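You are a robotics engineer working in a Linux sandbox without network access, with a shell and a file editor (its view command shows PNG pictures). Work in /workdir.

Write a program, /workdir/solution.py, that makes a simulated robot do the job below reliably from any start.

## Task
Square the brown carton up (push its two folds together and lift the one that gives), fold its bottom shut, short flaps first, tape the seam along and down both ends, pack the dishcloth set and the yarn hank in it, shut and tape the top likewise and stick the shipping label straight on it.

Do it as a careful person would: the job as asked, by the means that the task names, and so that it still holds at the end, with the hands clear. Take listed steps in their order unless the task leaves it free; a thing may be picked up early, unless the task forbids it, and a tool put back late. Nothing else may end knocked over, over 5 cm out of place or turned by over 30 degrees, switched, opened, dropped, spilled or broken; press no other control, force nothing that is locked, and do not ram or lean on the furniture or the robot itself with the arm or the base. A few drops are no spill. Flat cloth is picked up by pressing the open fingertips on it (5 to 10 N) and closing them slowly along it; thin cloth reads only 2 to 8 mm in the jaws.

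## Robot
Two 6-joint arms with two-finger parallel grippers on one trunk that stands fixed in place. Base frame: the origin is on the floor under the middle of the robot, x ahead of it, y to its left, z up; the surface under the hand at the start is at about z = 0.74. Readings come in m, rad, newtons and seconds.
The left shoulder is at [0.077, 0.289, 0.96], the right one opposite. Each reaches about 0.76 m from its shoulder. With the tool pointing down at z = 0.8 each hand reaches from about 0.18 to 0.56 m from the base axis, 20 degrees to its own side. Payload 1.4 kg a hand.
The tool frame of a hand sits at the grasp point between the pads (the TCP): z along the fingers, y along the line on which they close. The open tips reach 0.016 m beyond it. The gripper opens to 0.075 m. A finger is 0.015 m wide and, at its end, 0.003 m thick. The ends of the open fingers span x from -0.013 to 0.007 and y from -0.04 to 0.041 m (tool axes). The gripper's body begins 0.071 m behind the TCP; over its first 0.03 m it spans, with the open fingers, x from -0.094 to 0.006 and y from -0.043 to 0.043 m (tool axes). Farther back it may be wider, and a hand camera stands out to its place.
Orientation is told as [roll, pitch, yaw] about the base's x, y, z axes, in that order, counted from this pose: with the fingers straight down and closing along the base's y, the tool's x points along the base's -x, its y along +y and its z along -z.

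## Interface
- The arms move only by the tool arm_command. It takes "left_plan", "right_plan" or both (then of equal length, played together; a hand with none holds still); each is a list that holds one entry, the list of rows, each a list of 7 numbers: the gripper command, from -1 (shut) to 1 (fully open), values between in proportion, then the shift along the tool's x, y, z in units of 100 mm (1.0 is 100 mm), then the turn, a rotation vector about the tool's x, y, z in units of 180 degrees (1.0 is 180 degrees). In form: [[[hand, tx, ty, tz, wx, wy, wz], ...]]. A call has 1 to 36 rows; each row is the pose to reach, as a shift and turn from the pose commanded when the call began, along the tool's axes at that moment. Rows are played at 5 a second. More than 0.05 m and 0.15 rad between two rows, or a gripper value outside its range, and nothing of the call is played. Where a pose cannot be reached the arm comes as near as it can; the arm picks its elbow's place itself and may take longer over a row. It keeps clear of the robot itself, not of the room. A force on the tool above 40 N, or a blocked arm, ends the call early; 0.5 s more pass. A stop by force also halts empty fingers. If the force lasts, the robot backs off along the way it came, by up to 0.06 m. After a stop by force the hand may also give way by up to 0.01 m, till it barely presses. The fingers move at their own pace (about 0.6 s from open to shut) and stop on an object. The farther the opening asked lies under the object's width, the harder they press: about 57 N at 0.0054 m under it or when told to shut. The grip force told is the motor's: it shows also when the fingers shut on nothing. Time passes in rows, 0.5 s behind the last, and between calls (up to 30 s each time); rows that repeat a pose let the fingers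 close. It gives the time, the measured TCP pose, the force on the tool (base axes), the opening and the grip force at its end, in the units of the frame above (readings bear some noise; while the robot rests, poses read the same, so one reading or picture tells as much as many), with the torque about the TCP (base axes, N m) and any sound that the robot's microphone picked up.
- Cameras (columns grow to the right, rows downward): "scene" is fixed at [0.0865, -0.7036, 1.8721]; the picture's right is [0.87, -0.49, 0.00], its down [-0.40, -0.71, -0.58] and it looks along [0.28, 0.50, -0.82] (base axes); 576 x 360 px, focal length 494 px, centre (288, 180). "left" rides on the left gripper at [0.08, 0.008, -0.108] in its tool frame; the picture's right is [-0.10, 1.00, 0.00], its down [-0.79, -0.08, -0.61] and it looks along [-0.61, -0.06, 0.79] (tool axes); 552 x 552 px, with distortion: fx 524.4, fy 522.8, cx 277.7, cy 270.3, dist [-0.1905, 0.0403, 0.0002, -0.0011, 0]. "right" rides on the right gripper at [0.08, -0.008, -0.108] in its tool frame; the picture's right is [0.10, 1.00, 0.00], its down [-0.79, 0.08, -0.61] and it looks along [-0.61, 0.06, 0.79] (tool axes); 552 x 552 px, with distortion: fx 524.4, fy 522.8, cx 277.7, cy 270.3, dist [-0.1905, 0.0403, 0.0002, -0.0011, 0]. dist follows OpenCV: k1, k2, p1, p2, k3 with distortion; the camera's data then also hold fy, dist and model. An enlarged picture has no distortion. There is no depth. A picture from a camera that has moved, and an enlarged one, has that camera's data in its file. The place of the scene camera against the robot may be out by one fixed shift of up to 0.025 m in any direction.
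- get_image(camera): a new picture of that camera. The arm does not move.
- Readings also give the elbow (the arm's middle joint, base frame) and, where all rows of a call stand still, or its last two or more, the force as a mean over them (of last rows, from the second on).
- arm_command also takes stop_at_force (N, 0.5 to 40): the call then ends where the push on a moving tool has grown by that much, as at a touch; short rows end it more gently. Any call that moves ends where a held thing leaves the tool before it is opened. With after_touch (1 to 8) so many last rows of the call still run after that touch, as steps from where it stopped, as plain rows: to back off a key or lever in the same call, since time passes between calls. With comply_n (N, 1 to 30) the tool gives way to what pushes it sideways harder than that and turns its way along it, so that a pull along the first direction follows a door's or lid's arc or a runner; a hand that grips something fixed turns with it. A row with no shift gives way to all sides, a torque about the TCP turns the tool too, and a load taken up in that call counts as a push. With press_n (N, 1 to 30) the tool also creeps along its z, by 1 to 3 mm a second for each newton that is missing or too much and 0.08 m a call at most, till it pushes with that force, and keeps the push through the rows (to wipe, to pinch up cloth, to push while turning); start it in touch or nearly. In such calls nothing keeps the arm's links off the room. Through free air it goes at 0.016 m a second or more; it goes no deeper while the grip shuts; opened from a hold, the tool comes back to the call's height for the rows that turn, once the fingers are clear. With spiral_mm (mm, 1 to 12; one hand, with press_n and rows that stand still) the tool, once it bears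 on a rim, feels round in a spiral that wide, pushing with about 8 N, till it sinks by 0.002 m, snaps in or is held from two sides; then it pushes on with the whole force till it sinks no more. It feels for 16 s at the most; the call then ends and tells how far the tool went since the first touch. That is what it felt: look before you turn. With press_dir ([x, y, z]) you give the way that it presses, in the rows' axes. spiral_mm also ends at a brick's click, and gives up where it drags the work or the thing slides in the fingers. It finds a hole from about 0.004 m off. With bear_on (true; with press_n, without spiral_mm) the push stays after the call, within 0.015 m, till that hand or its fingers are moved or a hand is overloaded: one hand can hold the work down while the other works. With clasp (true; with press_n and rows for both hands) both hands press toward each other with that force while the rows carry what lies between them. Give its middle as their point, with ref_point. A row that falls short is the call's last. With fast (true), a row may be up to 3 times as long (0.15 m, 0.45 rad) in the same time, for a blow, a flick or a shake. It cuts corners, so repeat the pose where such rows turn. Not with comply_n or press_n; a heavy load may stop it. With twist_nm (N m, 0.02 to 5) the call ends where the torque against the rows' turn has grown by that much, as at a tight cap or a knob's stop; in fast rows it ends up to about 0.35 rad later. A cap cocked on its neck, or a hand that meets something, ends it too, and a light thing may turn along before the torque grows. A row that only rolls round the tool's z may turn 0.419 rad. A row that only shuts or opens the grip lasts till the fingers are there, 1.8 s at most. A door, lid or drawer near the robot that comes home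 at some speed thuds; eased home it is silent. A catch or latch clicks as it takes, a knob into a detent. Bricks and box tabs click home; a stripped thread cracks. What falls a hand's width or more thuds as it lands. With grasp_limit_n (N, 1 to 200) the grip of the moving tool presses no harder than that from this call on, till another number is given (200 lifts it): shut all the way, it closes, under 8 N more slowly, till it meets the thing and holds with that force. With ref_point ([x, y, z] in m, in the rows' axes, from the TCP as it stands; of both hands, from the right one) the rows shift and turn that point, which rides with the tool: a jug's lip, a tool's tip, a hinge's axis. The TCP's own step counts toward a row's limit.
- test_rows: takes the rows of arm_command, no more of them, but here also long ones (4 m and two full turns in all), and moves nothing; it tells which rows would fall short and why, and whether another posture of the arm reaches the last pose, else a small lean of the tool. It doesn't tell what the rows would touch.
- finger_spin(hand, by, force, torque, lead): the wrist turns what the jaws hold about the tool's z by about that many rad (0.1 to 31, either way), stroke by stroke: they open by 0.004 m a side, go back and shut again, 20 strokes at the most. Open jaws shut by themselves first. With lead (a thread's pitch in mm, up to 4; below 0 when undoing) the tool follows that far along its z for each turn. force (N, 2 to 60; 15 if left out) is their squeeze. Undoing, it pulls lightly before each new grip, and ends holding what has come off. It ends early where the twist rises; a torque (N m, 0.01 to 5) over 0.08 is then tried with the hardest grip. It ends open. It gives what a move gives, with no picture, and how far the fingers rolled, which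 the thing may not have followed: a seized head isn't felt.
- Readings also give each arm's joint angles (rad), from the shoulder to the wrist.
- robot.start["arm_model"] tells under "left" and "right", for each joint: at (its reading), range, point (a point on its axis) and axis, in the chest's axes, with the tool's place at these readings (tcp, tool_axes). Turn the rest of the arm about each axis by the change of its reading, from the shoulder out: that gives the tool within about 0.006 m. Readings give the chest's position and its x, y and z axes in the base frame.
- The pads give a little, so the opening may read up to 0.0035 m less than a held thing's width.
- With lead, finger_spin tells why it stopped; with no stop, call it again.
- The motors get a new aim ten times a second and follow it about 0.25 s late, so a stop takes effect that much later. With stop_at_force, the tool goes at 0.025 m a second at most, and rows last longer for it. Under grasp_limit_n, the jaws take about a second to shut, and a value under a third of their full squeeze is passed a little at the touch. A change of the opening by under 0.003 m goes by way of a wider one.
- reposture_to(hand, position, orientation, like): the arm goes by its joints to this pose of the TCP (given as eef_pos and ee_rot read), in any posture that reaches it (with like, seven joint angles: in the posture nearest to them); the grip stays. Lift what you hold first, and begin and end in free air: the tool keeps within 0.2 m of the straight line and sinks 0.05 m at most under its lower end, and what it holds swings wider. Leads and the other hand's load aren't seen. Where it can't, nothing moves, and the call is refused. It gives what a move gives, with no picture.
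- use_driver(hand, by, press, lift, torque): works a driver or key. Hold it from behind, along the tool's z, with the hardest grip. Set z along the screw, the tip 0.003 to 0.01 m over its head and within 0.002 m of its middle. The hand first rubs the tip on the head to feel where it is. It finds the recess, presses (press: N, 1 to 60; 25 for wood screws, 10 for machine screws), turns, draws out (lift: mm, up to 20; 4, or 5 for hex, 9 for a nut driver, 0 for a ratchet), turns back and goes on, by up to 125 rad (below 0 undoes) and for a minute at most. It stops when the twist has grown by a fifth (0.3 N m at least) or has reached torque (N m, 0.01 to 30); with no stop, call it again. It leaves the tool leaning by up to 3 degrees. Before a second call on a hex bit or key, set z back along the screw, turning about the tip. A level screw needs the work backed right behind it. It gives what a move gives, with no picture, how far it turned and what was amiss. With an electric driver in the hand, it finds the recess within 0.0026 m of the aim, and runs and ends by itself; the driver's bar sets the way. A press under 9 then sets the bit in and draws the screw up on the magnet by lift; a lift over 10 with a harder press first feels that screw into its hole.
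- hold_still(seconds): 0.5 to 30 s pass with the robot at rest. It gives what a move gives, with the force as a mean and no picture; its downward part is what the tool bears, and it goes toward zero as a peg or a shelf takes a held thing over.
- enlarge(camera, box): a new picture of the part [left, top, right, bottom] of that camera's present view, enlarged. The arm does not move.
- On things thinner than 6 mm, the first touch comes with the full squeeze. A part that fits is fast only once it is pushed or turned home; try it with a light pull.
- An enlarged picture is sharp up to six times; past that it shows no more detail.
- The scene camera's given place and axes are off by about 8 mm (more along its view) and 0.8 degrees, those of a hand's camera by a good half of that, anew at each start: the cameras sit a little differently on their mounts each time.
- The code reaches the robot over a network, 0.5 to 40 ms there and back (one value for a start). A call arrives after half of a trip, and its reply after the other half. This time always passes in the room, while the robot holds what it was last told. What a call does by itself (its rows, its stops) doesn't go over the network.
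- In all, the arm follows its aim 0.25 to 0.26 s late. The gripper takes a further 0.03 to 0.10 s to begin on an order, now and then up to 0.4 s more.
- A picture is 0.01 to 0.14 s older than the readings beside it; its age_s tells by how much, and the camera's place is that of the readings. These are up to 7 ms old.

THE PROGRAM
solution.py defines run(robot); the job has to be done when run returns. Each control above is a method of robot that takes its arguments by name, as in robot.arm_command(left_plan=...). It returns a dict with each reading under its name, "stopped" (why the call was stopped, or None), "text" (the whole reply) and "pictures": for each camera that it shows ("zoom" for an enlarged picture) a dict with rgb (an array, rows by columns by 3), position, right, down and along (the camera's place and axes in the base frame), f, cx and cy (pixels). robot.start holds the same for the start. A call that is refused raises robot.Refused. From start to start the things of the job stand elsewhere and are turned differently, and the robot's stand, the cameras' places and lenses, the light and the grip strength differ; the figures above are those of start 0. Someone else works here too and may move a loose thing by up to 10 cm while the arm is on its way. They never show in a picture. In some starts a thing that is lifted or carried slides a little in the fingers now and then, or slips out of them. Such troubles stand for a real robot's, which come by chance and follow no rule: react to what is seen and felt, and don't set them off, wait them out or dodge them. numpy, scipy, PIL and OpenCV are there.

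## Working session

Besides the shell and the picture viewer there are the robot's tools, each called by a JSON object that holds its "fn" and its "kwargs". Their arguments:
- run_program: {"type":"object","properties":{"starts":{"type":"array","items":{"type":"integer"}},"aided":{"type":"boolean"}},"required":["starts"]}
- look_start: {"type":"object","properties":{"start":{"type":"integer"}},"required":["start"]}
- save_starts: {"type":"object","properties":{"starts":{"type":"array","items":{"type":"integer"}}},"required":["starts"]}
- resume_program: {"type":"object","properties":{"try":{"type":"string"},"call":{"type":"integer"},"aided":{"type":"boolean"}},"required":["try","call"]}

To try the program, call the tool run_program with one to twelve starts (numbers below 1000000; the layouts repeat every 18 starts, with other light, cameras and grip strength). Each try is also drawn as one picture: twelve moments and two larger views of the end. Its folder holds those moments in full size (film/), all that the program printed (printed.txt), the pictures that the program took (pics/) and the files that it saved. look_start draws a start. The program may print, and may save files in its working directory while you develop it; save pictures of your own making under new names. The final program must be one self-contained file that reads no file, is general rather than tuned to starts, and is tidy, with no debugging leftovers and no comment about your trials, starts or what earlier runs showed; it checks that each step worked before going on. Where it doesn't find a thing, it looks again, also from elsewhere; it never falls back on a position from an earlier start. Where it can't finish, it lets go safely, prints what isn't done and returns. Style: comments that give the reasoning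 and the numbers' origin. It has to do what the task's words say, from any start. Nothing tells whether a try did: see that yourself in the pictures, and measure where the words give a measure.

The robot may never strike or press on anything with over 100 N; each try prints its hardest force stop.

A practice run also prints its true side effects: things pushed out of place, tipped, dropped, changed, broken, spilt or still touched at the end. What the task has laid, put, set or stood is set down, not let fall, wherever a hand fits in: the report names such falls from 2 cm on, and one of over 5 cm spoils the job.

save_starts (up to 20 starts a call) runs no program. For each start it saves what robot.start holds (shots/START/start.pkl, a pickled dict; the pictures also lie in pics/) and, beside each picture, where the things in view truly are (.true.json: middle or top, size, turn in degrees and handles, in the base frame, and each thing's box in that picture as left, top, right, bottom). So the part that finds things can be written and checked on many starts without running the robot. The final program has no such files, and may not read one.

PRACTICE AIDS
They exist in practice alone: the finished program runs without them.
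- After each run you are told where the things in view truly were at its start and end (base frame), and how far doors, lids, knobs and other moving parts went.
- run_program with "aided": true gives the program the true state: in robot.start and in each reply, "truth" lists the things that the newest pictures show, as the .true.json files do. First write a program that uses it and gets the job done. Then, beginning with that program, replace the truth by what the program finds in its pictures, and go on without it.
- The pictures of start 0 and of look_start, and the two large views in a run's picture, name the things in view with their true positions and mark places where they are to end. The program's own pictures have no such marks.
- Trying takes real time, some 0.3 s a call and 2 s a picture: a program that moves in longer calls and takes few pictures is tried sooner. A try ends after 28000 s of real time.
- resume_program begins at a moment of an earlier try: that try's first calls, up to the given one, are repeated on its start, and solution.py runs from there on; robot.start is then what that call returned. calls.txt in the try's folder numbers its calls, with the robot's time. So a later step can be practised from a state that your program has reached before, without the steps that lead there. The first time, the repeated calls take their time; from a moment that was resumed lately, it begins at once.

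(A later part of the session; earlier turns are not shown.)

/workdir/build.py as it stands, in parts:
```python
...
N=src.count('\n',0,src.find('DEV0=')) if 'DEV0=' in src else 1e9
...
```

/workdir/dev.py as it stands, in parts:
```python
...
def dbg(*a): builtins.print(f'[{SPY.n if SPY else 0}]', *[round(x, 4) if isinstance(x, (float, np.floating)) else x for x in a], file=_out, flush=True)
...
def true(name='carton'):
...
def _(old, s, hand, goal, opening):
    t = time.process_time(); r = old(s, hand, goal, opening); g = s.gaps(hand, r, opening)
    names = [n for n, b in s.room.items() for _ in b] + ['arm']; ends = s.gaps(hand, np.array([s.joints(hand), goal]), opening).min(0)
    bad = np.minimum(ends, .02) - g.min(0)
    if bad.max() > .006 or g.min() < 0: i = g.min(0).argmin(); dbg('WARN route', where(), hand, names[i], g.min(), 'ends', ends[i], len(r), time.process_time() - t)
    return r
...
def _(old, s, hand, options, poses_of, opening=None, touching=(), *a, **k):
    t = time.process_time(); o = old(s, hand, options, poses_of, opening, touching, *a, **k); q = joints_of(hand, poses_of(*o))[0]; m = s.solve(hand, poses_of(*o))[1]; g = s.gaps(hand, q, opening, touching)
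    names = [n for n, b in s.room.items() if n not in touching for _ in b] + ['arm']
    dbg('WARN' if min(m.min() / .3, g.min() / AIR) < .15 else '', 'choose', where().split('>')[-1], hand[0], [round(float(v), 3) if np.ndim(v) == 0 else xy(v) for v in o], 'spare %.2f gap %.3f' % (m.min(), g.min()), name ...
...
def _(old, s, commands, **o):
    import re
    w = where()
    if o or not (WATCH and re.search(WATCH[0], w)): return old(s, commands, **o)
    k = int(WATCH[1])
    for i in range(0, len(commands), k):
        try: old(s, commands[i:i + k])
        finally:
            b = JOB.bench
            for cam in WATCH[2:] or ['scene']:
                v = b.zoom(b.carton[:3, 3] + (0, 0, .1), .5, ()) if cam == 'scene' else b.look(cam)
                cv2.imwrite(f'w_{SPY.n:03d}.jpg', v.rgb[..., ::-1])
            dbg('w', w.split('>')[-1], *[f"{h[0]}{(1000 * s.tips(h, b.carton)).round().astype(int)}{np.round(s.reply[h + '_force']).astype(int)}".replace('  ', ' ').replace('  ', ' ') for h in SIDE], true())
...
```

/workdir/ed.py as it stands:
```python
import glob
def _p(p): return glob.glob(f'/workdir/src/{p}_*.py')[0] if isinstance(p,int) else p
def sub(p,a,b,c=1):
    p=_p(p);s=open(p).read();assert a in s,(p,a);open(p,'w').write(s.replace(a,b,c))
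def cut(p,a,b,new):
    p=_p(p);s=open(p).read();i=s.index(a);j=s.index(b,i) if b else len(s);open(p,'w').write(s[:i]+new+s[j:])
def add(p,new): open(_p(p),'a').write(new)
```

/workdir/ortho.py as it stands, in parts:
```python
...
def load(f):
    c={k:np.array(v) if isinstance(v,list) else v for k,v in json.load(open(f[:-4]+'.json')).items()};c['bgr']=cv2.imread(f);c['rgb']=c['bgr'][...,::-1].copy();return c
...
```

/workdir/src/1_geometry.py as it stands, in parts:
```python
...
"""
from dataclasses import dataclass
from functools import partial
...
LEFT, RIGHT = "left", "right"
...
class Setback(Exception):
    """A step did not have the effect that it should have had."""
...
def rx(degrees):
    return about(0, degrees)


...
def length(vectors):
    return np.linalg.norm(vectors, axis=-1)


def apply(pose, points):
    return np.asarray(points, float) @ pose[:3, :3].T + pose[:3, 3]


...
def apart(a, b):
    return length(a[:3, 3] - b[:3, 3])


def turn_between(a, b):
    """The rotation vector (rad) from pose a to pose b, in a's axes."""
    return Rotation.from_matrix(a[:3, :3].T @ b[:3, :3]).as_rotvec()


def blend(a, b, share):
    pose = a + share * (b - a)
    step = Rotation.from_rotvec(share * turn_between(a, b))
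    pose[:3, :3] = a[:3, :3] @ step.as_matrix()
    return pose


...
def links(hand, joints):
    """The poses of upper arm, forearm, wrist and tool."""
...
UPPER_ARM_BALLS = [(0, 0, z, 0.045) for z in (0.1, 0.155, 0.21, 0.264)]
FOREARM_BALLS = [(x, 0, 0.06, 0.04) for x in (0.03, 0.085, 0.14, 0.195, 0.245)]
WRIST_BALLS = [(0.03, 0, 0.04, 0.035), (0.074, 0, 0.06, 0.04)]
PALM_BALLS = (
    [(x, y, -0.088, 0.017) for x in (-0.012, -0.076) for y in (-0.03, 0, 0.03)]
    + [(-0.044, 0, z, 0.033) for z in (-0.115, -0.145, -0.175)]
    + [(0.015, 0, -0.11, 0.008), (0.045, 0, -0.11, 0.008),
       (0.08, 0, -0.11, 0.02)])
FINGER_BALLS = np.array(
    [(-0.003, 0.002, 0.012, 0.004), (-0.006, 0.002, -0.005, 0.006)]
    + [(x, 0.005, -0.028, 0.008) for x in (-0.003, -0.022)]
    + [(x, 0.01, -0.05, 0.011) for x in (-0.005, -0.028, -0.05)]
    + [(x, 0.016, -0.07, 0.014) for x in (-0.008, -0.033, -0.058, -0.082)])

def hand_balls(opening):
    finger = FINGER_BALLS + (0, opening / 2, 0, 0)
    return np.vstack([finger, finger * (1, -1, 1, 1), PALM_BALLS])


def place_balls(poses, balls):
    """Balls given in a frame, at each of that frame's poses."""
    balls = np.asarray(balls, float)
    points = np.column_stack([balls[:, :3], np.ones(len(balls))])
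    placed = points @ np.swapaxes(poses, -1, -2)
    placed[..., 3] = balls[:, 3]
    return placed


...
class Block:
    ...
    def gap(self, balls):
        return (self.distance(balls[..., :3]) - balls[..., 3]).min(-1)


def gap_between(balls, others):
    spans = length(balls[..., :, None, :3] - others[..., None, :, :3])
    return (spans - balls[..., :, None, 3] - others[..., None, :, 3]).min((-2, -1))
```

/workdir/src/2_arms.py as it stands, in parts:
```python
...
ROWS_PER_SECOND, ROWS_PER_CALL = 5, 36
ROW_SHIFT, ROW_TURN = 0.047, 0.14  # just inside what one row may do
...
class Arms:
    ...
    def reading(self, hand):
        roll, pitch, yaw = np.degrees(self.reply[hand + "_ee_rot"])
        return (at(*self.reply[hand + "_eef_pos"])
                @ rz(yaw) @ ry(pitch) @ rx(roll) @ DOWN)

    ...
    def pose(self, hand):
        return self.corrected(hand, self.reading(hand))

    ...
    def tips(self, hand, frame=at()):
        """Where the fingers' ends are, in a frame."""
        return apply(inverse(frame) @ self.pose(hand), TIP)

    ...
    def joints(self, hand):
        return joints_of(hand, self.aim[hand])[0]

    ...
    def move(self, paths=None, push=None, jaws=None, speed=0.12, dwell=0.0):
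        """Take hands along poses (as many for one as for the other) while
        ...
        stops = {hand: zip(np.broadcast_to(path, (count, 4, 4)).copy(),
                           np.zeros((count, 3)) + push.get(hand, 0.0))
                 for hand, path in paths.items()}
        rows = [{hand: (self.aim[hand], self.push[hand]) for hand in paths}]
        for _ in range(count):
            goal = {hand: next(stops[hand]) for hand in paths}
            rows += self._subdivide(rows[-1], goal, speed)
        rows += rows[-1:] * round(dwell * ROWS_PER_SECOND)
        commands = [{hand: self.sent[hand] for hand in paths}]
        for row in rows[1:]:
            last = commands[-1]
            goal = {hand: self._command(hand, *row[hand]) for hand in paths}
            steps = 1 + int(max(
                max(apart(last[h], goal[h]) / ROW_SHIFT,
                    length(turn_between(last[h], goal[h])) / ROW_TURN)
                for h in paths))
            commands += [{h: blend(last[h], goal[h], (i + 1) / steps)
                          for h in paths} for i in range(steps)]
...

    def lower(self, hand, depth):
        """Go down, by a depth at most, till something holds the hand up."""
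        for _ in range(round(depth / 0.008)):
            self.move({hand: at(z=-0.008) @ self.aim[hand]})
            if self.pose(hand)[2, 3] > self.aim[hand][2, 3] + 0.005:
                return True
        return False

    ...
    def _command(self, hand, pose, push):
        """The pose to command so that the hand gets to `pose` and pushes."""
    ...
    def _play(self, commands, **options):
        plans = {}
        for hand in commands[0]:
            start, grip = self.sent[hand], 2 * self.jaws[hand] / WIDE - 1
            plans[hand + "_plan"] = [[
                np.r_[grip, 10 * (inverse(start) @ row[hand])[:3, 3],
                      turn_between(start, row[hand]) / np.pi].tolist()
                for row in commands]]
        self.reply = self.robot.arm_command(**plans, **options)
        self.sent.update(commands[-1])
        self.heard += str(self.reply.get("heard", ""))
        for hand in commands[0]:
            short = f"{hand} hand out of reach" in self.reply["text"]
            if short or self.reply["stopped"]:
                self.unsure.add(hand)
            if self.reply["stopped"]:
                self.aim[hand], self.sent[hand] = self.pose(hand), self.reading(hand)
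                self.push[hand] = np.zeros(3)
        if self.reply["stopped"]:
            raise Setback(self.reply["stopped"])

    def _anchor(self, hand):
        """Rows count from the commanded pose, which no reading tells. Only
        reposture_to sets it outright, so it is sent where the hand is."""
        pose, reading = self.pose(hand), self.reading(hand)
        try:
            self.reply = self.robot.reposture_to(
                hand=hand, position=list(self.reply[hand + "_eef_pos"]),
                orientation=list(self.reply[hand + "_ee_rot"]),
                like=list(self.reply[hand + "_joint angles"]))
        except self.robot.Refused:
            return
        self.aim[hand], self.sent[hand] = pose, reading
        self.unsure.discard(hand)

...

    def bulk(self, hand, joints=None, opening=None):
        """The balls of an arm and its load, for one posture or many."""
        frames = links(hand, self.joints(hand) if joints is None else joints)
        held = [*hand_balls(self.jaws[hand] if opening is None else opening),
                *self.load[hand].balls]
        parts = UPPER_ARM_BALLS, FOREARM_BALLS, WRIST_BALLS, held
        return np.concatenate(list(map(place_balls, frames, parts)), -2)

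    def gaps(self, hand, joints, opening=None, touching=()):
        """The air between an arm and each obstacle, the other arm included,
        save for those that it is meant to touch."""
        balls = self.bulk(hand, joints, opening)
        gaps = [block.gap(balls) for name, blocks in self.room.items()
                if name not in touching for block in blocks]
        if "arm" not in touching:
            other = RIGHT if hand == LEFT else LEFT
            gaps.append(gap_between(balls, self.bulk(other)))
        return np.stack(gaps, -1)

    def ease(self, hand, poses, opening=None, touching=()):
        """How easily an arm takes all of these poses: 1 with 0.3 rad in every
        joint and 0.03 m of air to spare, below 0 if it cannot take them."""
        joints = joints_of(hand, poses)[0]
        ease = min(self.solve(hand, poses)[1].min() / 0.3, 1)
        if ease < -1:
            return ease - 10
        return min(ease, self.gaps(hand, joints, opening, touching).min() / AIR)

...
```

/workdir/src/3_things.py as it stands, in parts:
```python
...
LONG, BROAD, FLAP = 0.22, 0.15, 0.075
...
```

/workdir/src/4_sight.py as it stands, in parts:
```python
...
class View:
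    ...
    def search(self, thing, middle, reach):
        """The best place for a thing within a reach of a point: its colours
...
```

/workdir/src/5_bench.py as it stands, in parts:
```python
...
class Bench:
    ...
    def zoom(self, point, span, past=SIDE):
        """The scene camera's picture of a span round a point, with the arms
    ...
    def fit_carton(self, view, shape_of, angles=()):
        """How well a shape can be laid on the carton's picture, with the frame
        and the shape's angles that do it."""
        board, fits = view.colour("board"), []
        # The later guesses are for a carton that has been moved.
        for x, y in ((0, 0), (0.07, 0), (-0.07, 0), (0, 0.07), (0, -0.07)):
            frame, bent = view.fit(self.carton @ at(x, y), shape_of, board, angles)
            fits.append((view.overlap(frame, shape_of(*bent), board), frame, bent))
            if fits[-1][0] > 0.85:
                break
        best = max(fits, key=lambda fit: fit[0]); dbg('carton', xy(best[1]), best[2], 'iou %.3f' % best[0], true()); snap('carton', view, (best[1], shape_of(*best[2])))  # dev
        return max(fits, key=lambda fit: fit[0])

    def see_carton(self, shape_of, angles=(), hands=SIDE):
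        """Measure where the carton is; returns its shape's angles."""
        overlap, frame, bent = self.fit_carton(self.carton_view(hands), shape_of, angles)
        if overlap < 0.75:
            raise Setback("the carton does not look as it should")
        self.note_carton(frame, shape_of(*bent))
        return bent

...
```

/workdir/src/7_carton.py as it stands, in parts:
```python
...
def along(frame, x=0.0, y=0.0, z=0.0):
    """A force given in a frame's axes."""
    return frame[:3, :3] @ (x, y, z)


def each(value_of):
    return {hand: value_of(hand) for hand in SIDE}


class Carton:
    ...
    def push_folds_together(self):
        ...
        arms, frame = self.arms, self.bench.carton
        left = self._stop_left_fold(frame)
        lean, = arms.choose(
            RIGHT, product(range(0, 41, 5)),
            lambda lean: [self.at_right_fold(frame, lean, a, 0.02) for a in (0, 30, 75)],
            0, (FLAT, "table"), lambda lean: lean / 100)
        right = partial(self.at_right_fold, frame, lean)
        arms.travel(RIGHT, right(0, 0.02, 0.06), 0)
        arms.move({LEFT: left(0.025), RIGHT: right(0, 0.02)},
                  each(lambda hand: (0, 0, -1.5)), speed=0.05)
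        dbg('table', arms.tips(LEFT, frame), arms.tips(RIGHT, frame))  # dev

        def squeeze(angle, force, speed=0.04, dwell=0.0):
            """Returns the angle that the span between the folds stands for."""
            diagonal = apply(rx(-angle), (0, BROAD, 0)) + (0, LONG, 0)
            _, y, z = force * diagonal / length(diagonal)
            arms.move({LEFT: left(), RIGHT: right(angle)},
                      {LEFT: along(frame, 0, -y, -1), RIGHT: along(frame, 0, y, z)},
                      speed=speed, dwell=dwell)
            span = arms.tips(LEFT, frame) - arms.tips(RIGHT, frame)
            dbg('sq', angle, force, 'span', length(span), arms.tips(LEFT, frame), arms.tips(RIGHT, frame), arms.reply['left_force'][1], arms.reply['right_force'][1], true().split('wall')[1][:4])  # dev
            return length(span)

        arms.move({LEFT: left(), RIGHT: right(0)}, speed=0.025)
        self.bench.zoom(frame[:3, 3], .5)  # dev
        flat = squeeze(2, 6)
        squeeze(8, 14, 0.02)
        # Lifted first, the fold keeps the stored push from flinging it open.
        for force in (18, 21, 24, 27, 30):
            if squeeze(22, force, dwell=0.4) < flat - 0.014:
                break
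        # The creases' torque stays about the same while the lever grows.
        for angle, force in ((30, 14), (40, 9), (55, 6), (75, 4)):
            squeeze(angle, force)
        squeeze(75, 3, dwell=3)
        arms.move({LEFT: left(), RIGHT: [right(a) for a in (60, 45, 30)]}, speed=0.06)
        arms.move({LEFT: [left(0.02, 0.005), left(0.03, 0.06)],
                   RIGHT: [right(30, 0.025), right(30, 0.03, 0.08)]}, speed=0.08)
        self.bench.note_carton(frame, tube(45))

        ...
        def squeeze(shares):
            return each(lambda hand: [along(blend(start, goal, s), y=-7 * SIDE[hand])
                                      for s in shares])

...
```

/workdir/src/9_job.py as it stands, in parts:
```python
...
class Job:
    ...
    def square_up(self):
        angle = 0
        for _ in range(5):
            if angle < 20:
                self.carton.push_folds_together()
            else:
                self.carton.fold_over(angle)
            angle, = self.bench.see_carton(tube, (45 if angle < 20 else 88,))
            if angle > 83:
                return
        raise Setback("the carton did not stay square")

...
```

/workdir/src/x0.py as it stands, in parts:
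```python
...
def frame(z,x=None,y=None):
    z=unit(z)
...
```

View /workdir/v/a.png

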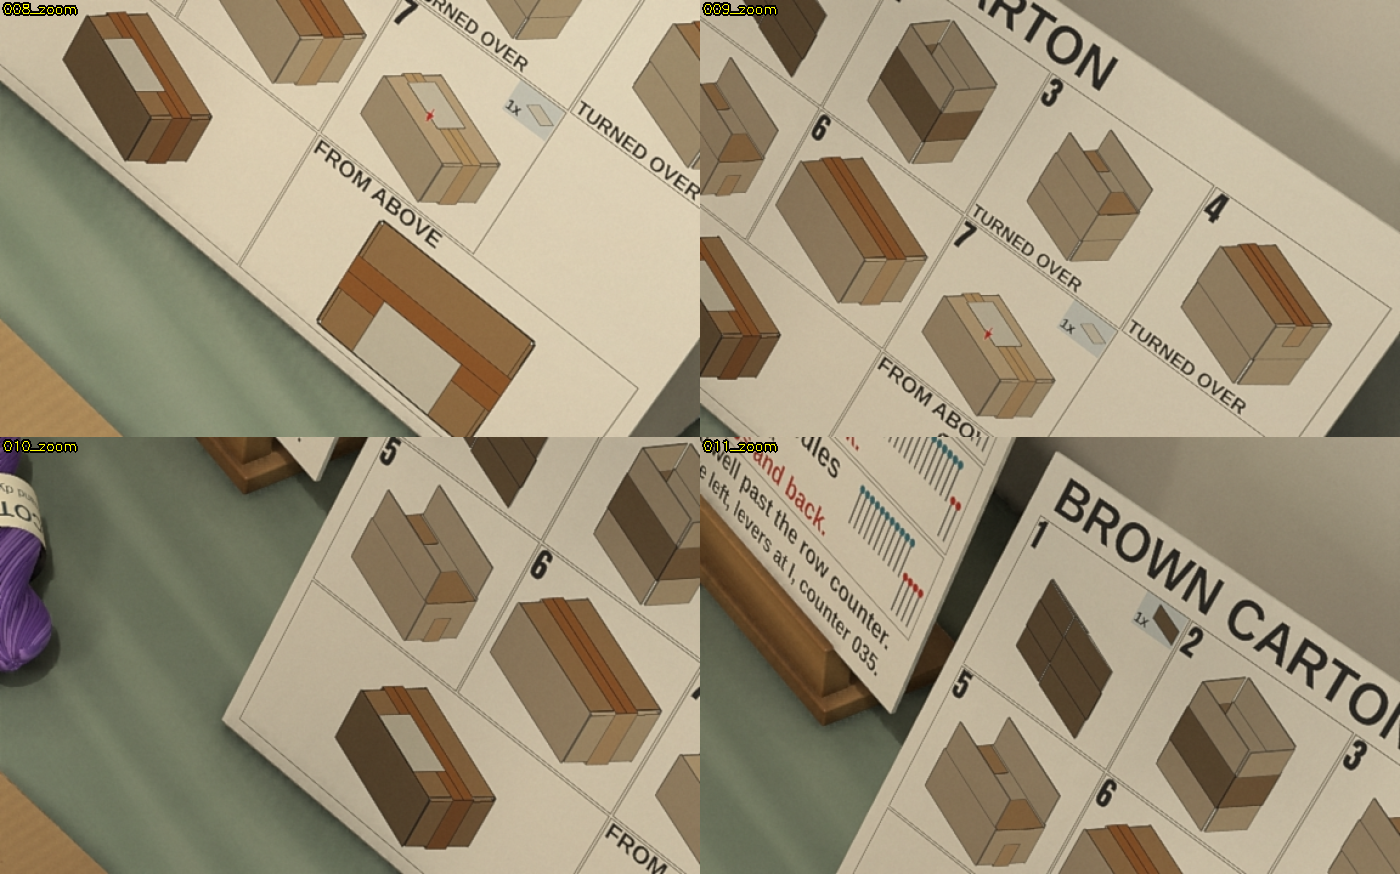

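```bash
cd /workdir && cat exp/e16.py; cat dry.py | head -30; python3 - <<'E'
from ed import *
# --- stops: a jolt is played through once
cut(2,"        commands = [{hand: self.sent[hand] for hand in paths}]\n        for row in rows[1:]:","    def lower(",'''        commands = [{hand: self._command(hand, *row[hand]) for hand in paths}
                    for row in rows[1:]]
        self._run(commands)

    def _run(self, commands, jolts=1):
        """Play commands. A fingertip that chatters can trip the force limit for
        an instant, so after one such jolt the rest is played all the same."""
        rows = [{hand: self.sent[hand] for hand in commands[0]}]
        for goal in commands:
            last = rows[-1]
            steps = 1 + int(max(
                max(apart(last[h], goal[h]) / ROW_SHIFT,
                    length(turn_between(last[h], goal[h])) / ROW_TURN) for h in goal))
            rows += [{h: blend(last[h], goal[h], (i + 1) / steps) for h in goal}
                     for i in range(steps)]
        for first in range(1, len(rows), ROWS_PER_CALL):
            self._play(rows[first:first + ROWS_PER_CALL])
            stopped = self.reply["stopped"]
            if not stopped:
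                continue
            row = re.search(r"row (\\d+)", stopped)
            if jolts and row:
                return self._run(rows[min(first + int(row[1]), len(rows)) - 1:], jolts - 1)
            for hand in rows[0]:
                self.aim[hand], self.push[hand] = self.pose(hand), np.zeros(3)
            raise Setback(stopped)

''')
cut(2,"            if self.reply[\"stopped\"]:\n                self.aim[hand], self.sent","    def _anchor",'''            if self.reply["stopped"]:
                self.sent[hand] = self.reading(hand)

''')
sub(1,"from dataclasses import","import re\nfrom dataclasses import")
cut(2,"    def bulk(","    def ease(",'''    def bulk(self, hand, joints=None, opening=None):
        """The balls of an arm, then those of its fingers and its load, for one
        posture or many."""
        frames = links(hand, self.joints(hand) if joints is None else joints)
        opening = self.jaws[hand] if opening is None else opening
        held = [*PALM_BALLS, *finger_balls(opening), *self.load[hand].balls]
        parts = UPPER_ARM_BALLS, FOREARM_BALLS, WRIST_BALLS, held
        return np.concatenate(list(map(place_balls, frames, parts)), -2)

    def gaps(self, hand, joints, opening=None, touching=()):
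        """The air between an arm and each obstacle. Its fingers and its load
        do not count against what they are meant to be touching, and the other
        arm does not count at all if it is named as "arm" there."""
        balls = self.bulk(hand, joints, opening)
        gaps = [block.gap(balls[..., :ARM_BALLS if name in touching else None, :])
                for name, blocks in self.room.items() for block in blocks]
        if "arm" not in touching:
            other = RIGHT if hand == LEFT else LEFT
            gaps.append(gap_between(balls, self.bulk(other)))
        return np.stack(gaps, -1)

''')
cut(1,"def hand_balls(","def place_balls",'''def finger_balls(opening):
    finger = FINGER_BALLS + (0, opening / 2, 0, 0)
    return np.vstack([finger, finger * (1, -1, 1, 1)])


''')
sub(1,"FINGER_BALLS = np.array(","ARM_BALLS = len(UPPER_ARM_BALLS + FOREARM_BALLS + WRIST_BALLS + PALM_BALLS)\nFINGER_BALLS = np.array(")
sub('dev.py',"if n not in touching for _ in b]","for _ in b]")
sub(7,'''        arms.move({LEFT: left(0.025), RIGHT: right(0, 0.02)},
                  each(lambda hand: (0, 0, -1.5)), speed=0.05)
''','''        arms.move({LEFT: left(0.015), RIGHT: right(0, 0.012)},
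                  each(lambda hand: (0, 0, -1.5)), speed=0.05)
''')
cut(7,"        def squeeze(angle, force, speed=0.04","        # The creases' torque",'''        def squeeze(angle, force, speed=0.04, dwell=0.0):
            diagonal = apply(rx(-angle), (0, BROAD, 0)) + (0, LONG, 0)
            _, y, z = force * diagonal / length(diagonal)
            arms.move({LEFT: left(), RIGHT: right(angle)},
                      {LEFT: along(frame, 0, -y, -1.5), RIGHT: along(frame, 0, y, z)},
                      speed=speed, dwell=dwell)
            dbg('sq', angle, force, arms.tips(LEFT, frame), arms.tips(RIGHT, frame), arms.reply['left_force'][1], arms.reply['right_force'][1], true().split('wall')[1][:4])  # dev

        arms.move({LEFT: left(), RIGHT: right(0)}, speed=0.025)
        self.bench.zoom(frame[:3, 3], .5)  # dev
        squeeze(2, 6)
        squeeze(8, 14, 0.02)
        # The creases give at 18 to 28 N. Lifted first, the fold keeps the push
        # that is stored in the arms from flinging it open.
        squeeze(22, 19)
        squeeze(22, 28, dwell=0.6)
''')
sub(9,"angle > 83","angle > 78")
sub(5,"overlap < 0.75","overlap < 0.85")
sub(5,"fits[-1][0] > 0.85","fits[-1][0] > 0.9")
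E
python3 build.py 4 runs/050_start0/ck3
```

```text
def lab(b,tag):
    t=b.truth['shipping label'];print(b.n,tag,{k:v for k,v in t.items() if k not in('name','box','size')},b.last['right_gripper_width'],[l for l in b.last['text'].split('\n') if 'heard' in l],b.last['stopped'])
def main(b):
    Lf=pose((.5,.0,TZ+.012),Rz(rad(50)))
    P=lambda x,z=0,p=58:Lf@tool((x,0,z),pitch=p,spin=90)
    Z=lambda:b.zoom(ap(Lf,(0,0,.02)),.2)
    b.go(right=P(-.056,.15));b.pic('right');lab(b,'over')
    for z in (.09,.07,.05,.035,.02):
        b.go(right=P(-.056,z),v=.006);lab(b,z)
    b.pic('right')
    Q=lambda x,z:tip(ap(Lf,(x,0,z)),yaw=-40,pitch=35)
    b.go(left=Q(.03,.08),gl=grip(.04));b.pic('left')
    b.save('l2')
    b.go(left=Q(.03,0),fl=(0,0,-6),v=.008,hold=3);b.pic('left');lab(b,'pressed')
    b.go(gr=grip(.015),hold=3);b.pic('left');lab(b,'open')
    b.go(right=P(-.10,.035),v=.006);b.pic('left');lab(b,'back')
    b.go(left=Q(.03,.08));b.pic('left');b.pic('right');lab(b,'end')
"""dry run of an exploration build: ideal arms, frozen truth"""
import os,sys,pickle,json
src=open('/workdir/solution.py').read();os.makedirs('/tmp/dry',exist_ok=True);os.chdir('/tmp/dry')
G={};exec(src,G);globals().update({k:G[k] for k in 'np pose rm Rot DOWN SIDE tool'.split()})
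class Fake:
    class Refused(Exception): pass
    def __init__(s):
        st=G['STATE'];s.T=dict(st['cmd']) if st else {h:tool((.33,.15*k,.97)) for h,k in SIDE.items()}
        s.start=s.r()
        if not st:
            n=sys.argv[1];s.start['pictures']=pickle.load(open(f'/workdir/shots/{n}/start.pkl','rb'))['pictures']
            d=json.load(open(f'/workdir/shots/{n}/pics/000_scene.true.json'));s.start['truth']=d if isinstance(d,list) else d.get('things',d)
    def r(s):
        d={'stopped':None,'text':'','pictures':{k:None for k in('left','right','scene','zoom')}}
        for h,T in s.T.items(): d.update({h+'_eef_pos':T[:3,3],h+'_ee_rot':Rot.from_matrix(T[:3,:3]@DOWN).as_euler('xyz'),h+'_force':[0,0,0],h+'_moment':[0,0,0],h+'_gripper_width':0})
        return d
    def arm_command(s,**k):
        for h in SIDE:
            if h+'_plan' in k: w=np.array(k[h+'_plan'][0][-1]);s.T[h]=s.T[h]@pose(w[1:4]/10,rm(w[4:]*np.pi))
        return s.r()
    def __getattr__(s,n): return lambda **k:s.r()
G['run'](Fake())
L=open('out.txt').read().split('\n')
print('\n'.join(l for l in L if 'WARN' in l or 'unreach' in l) or 'dry ok')
```

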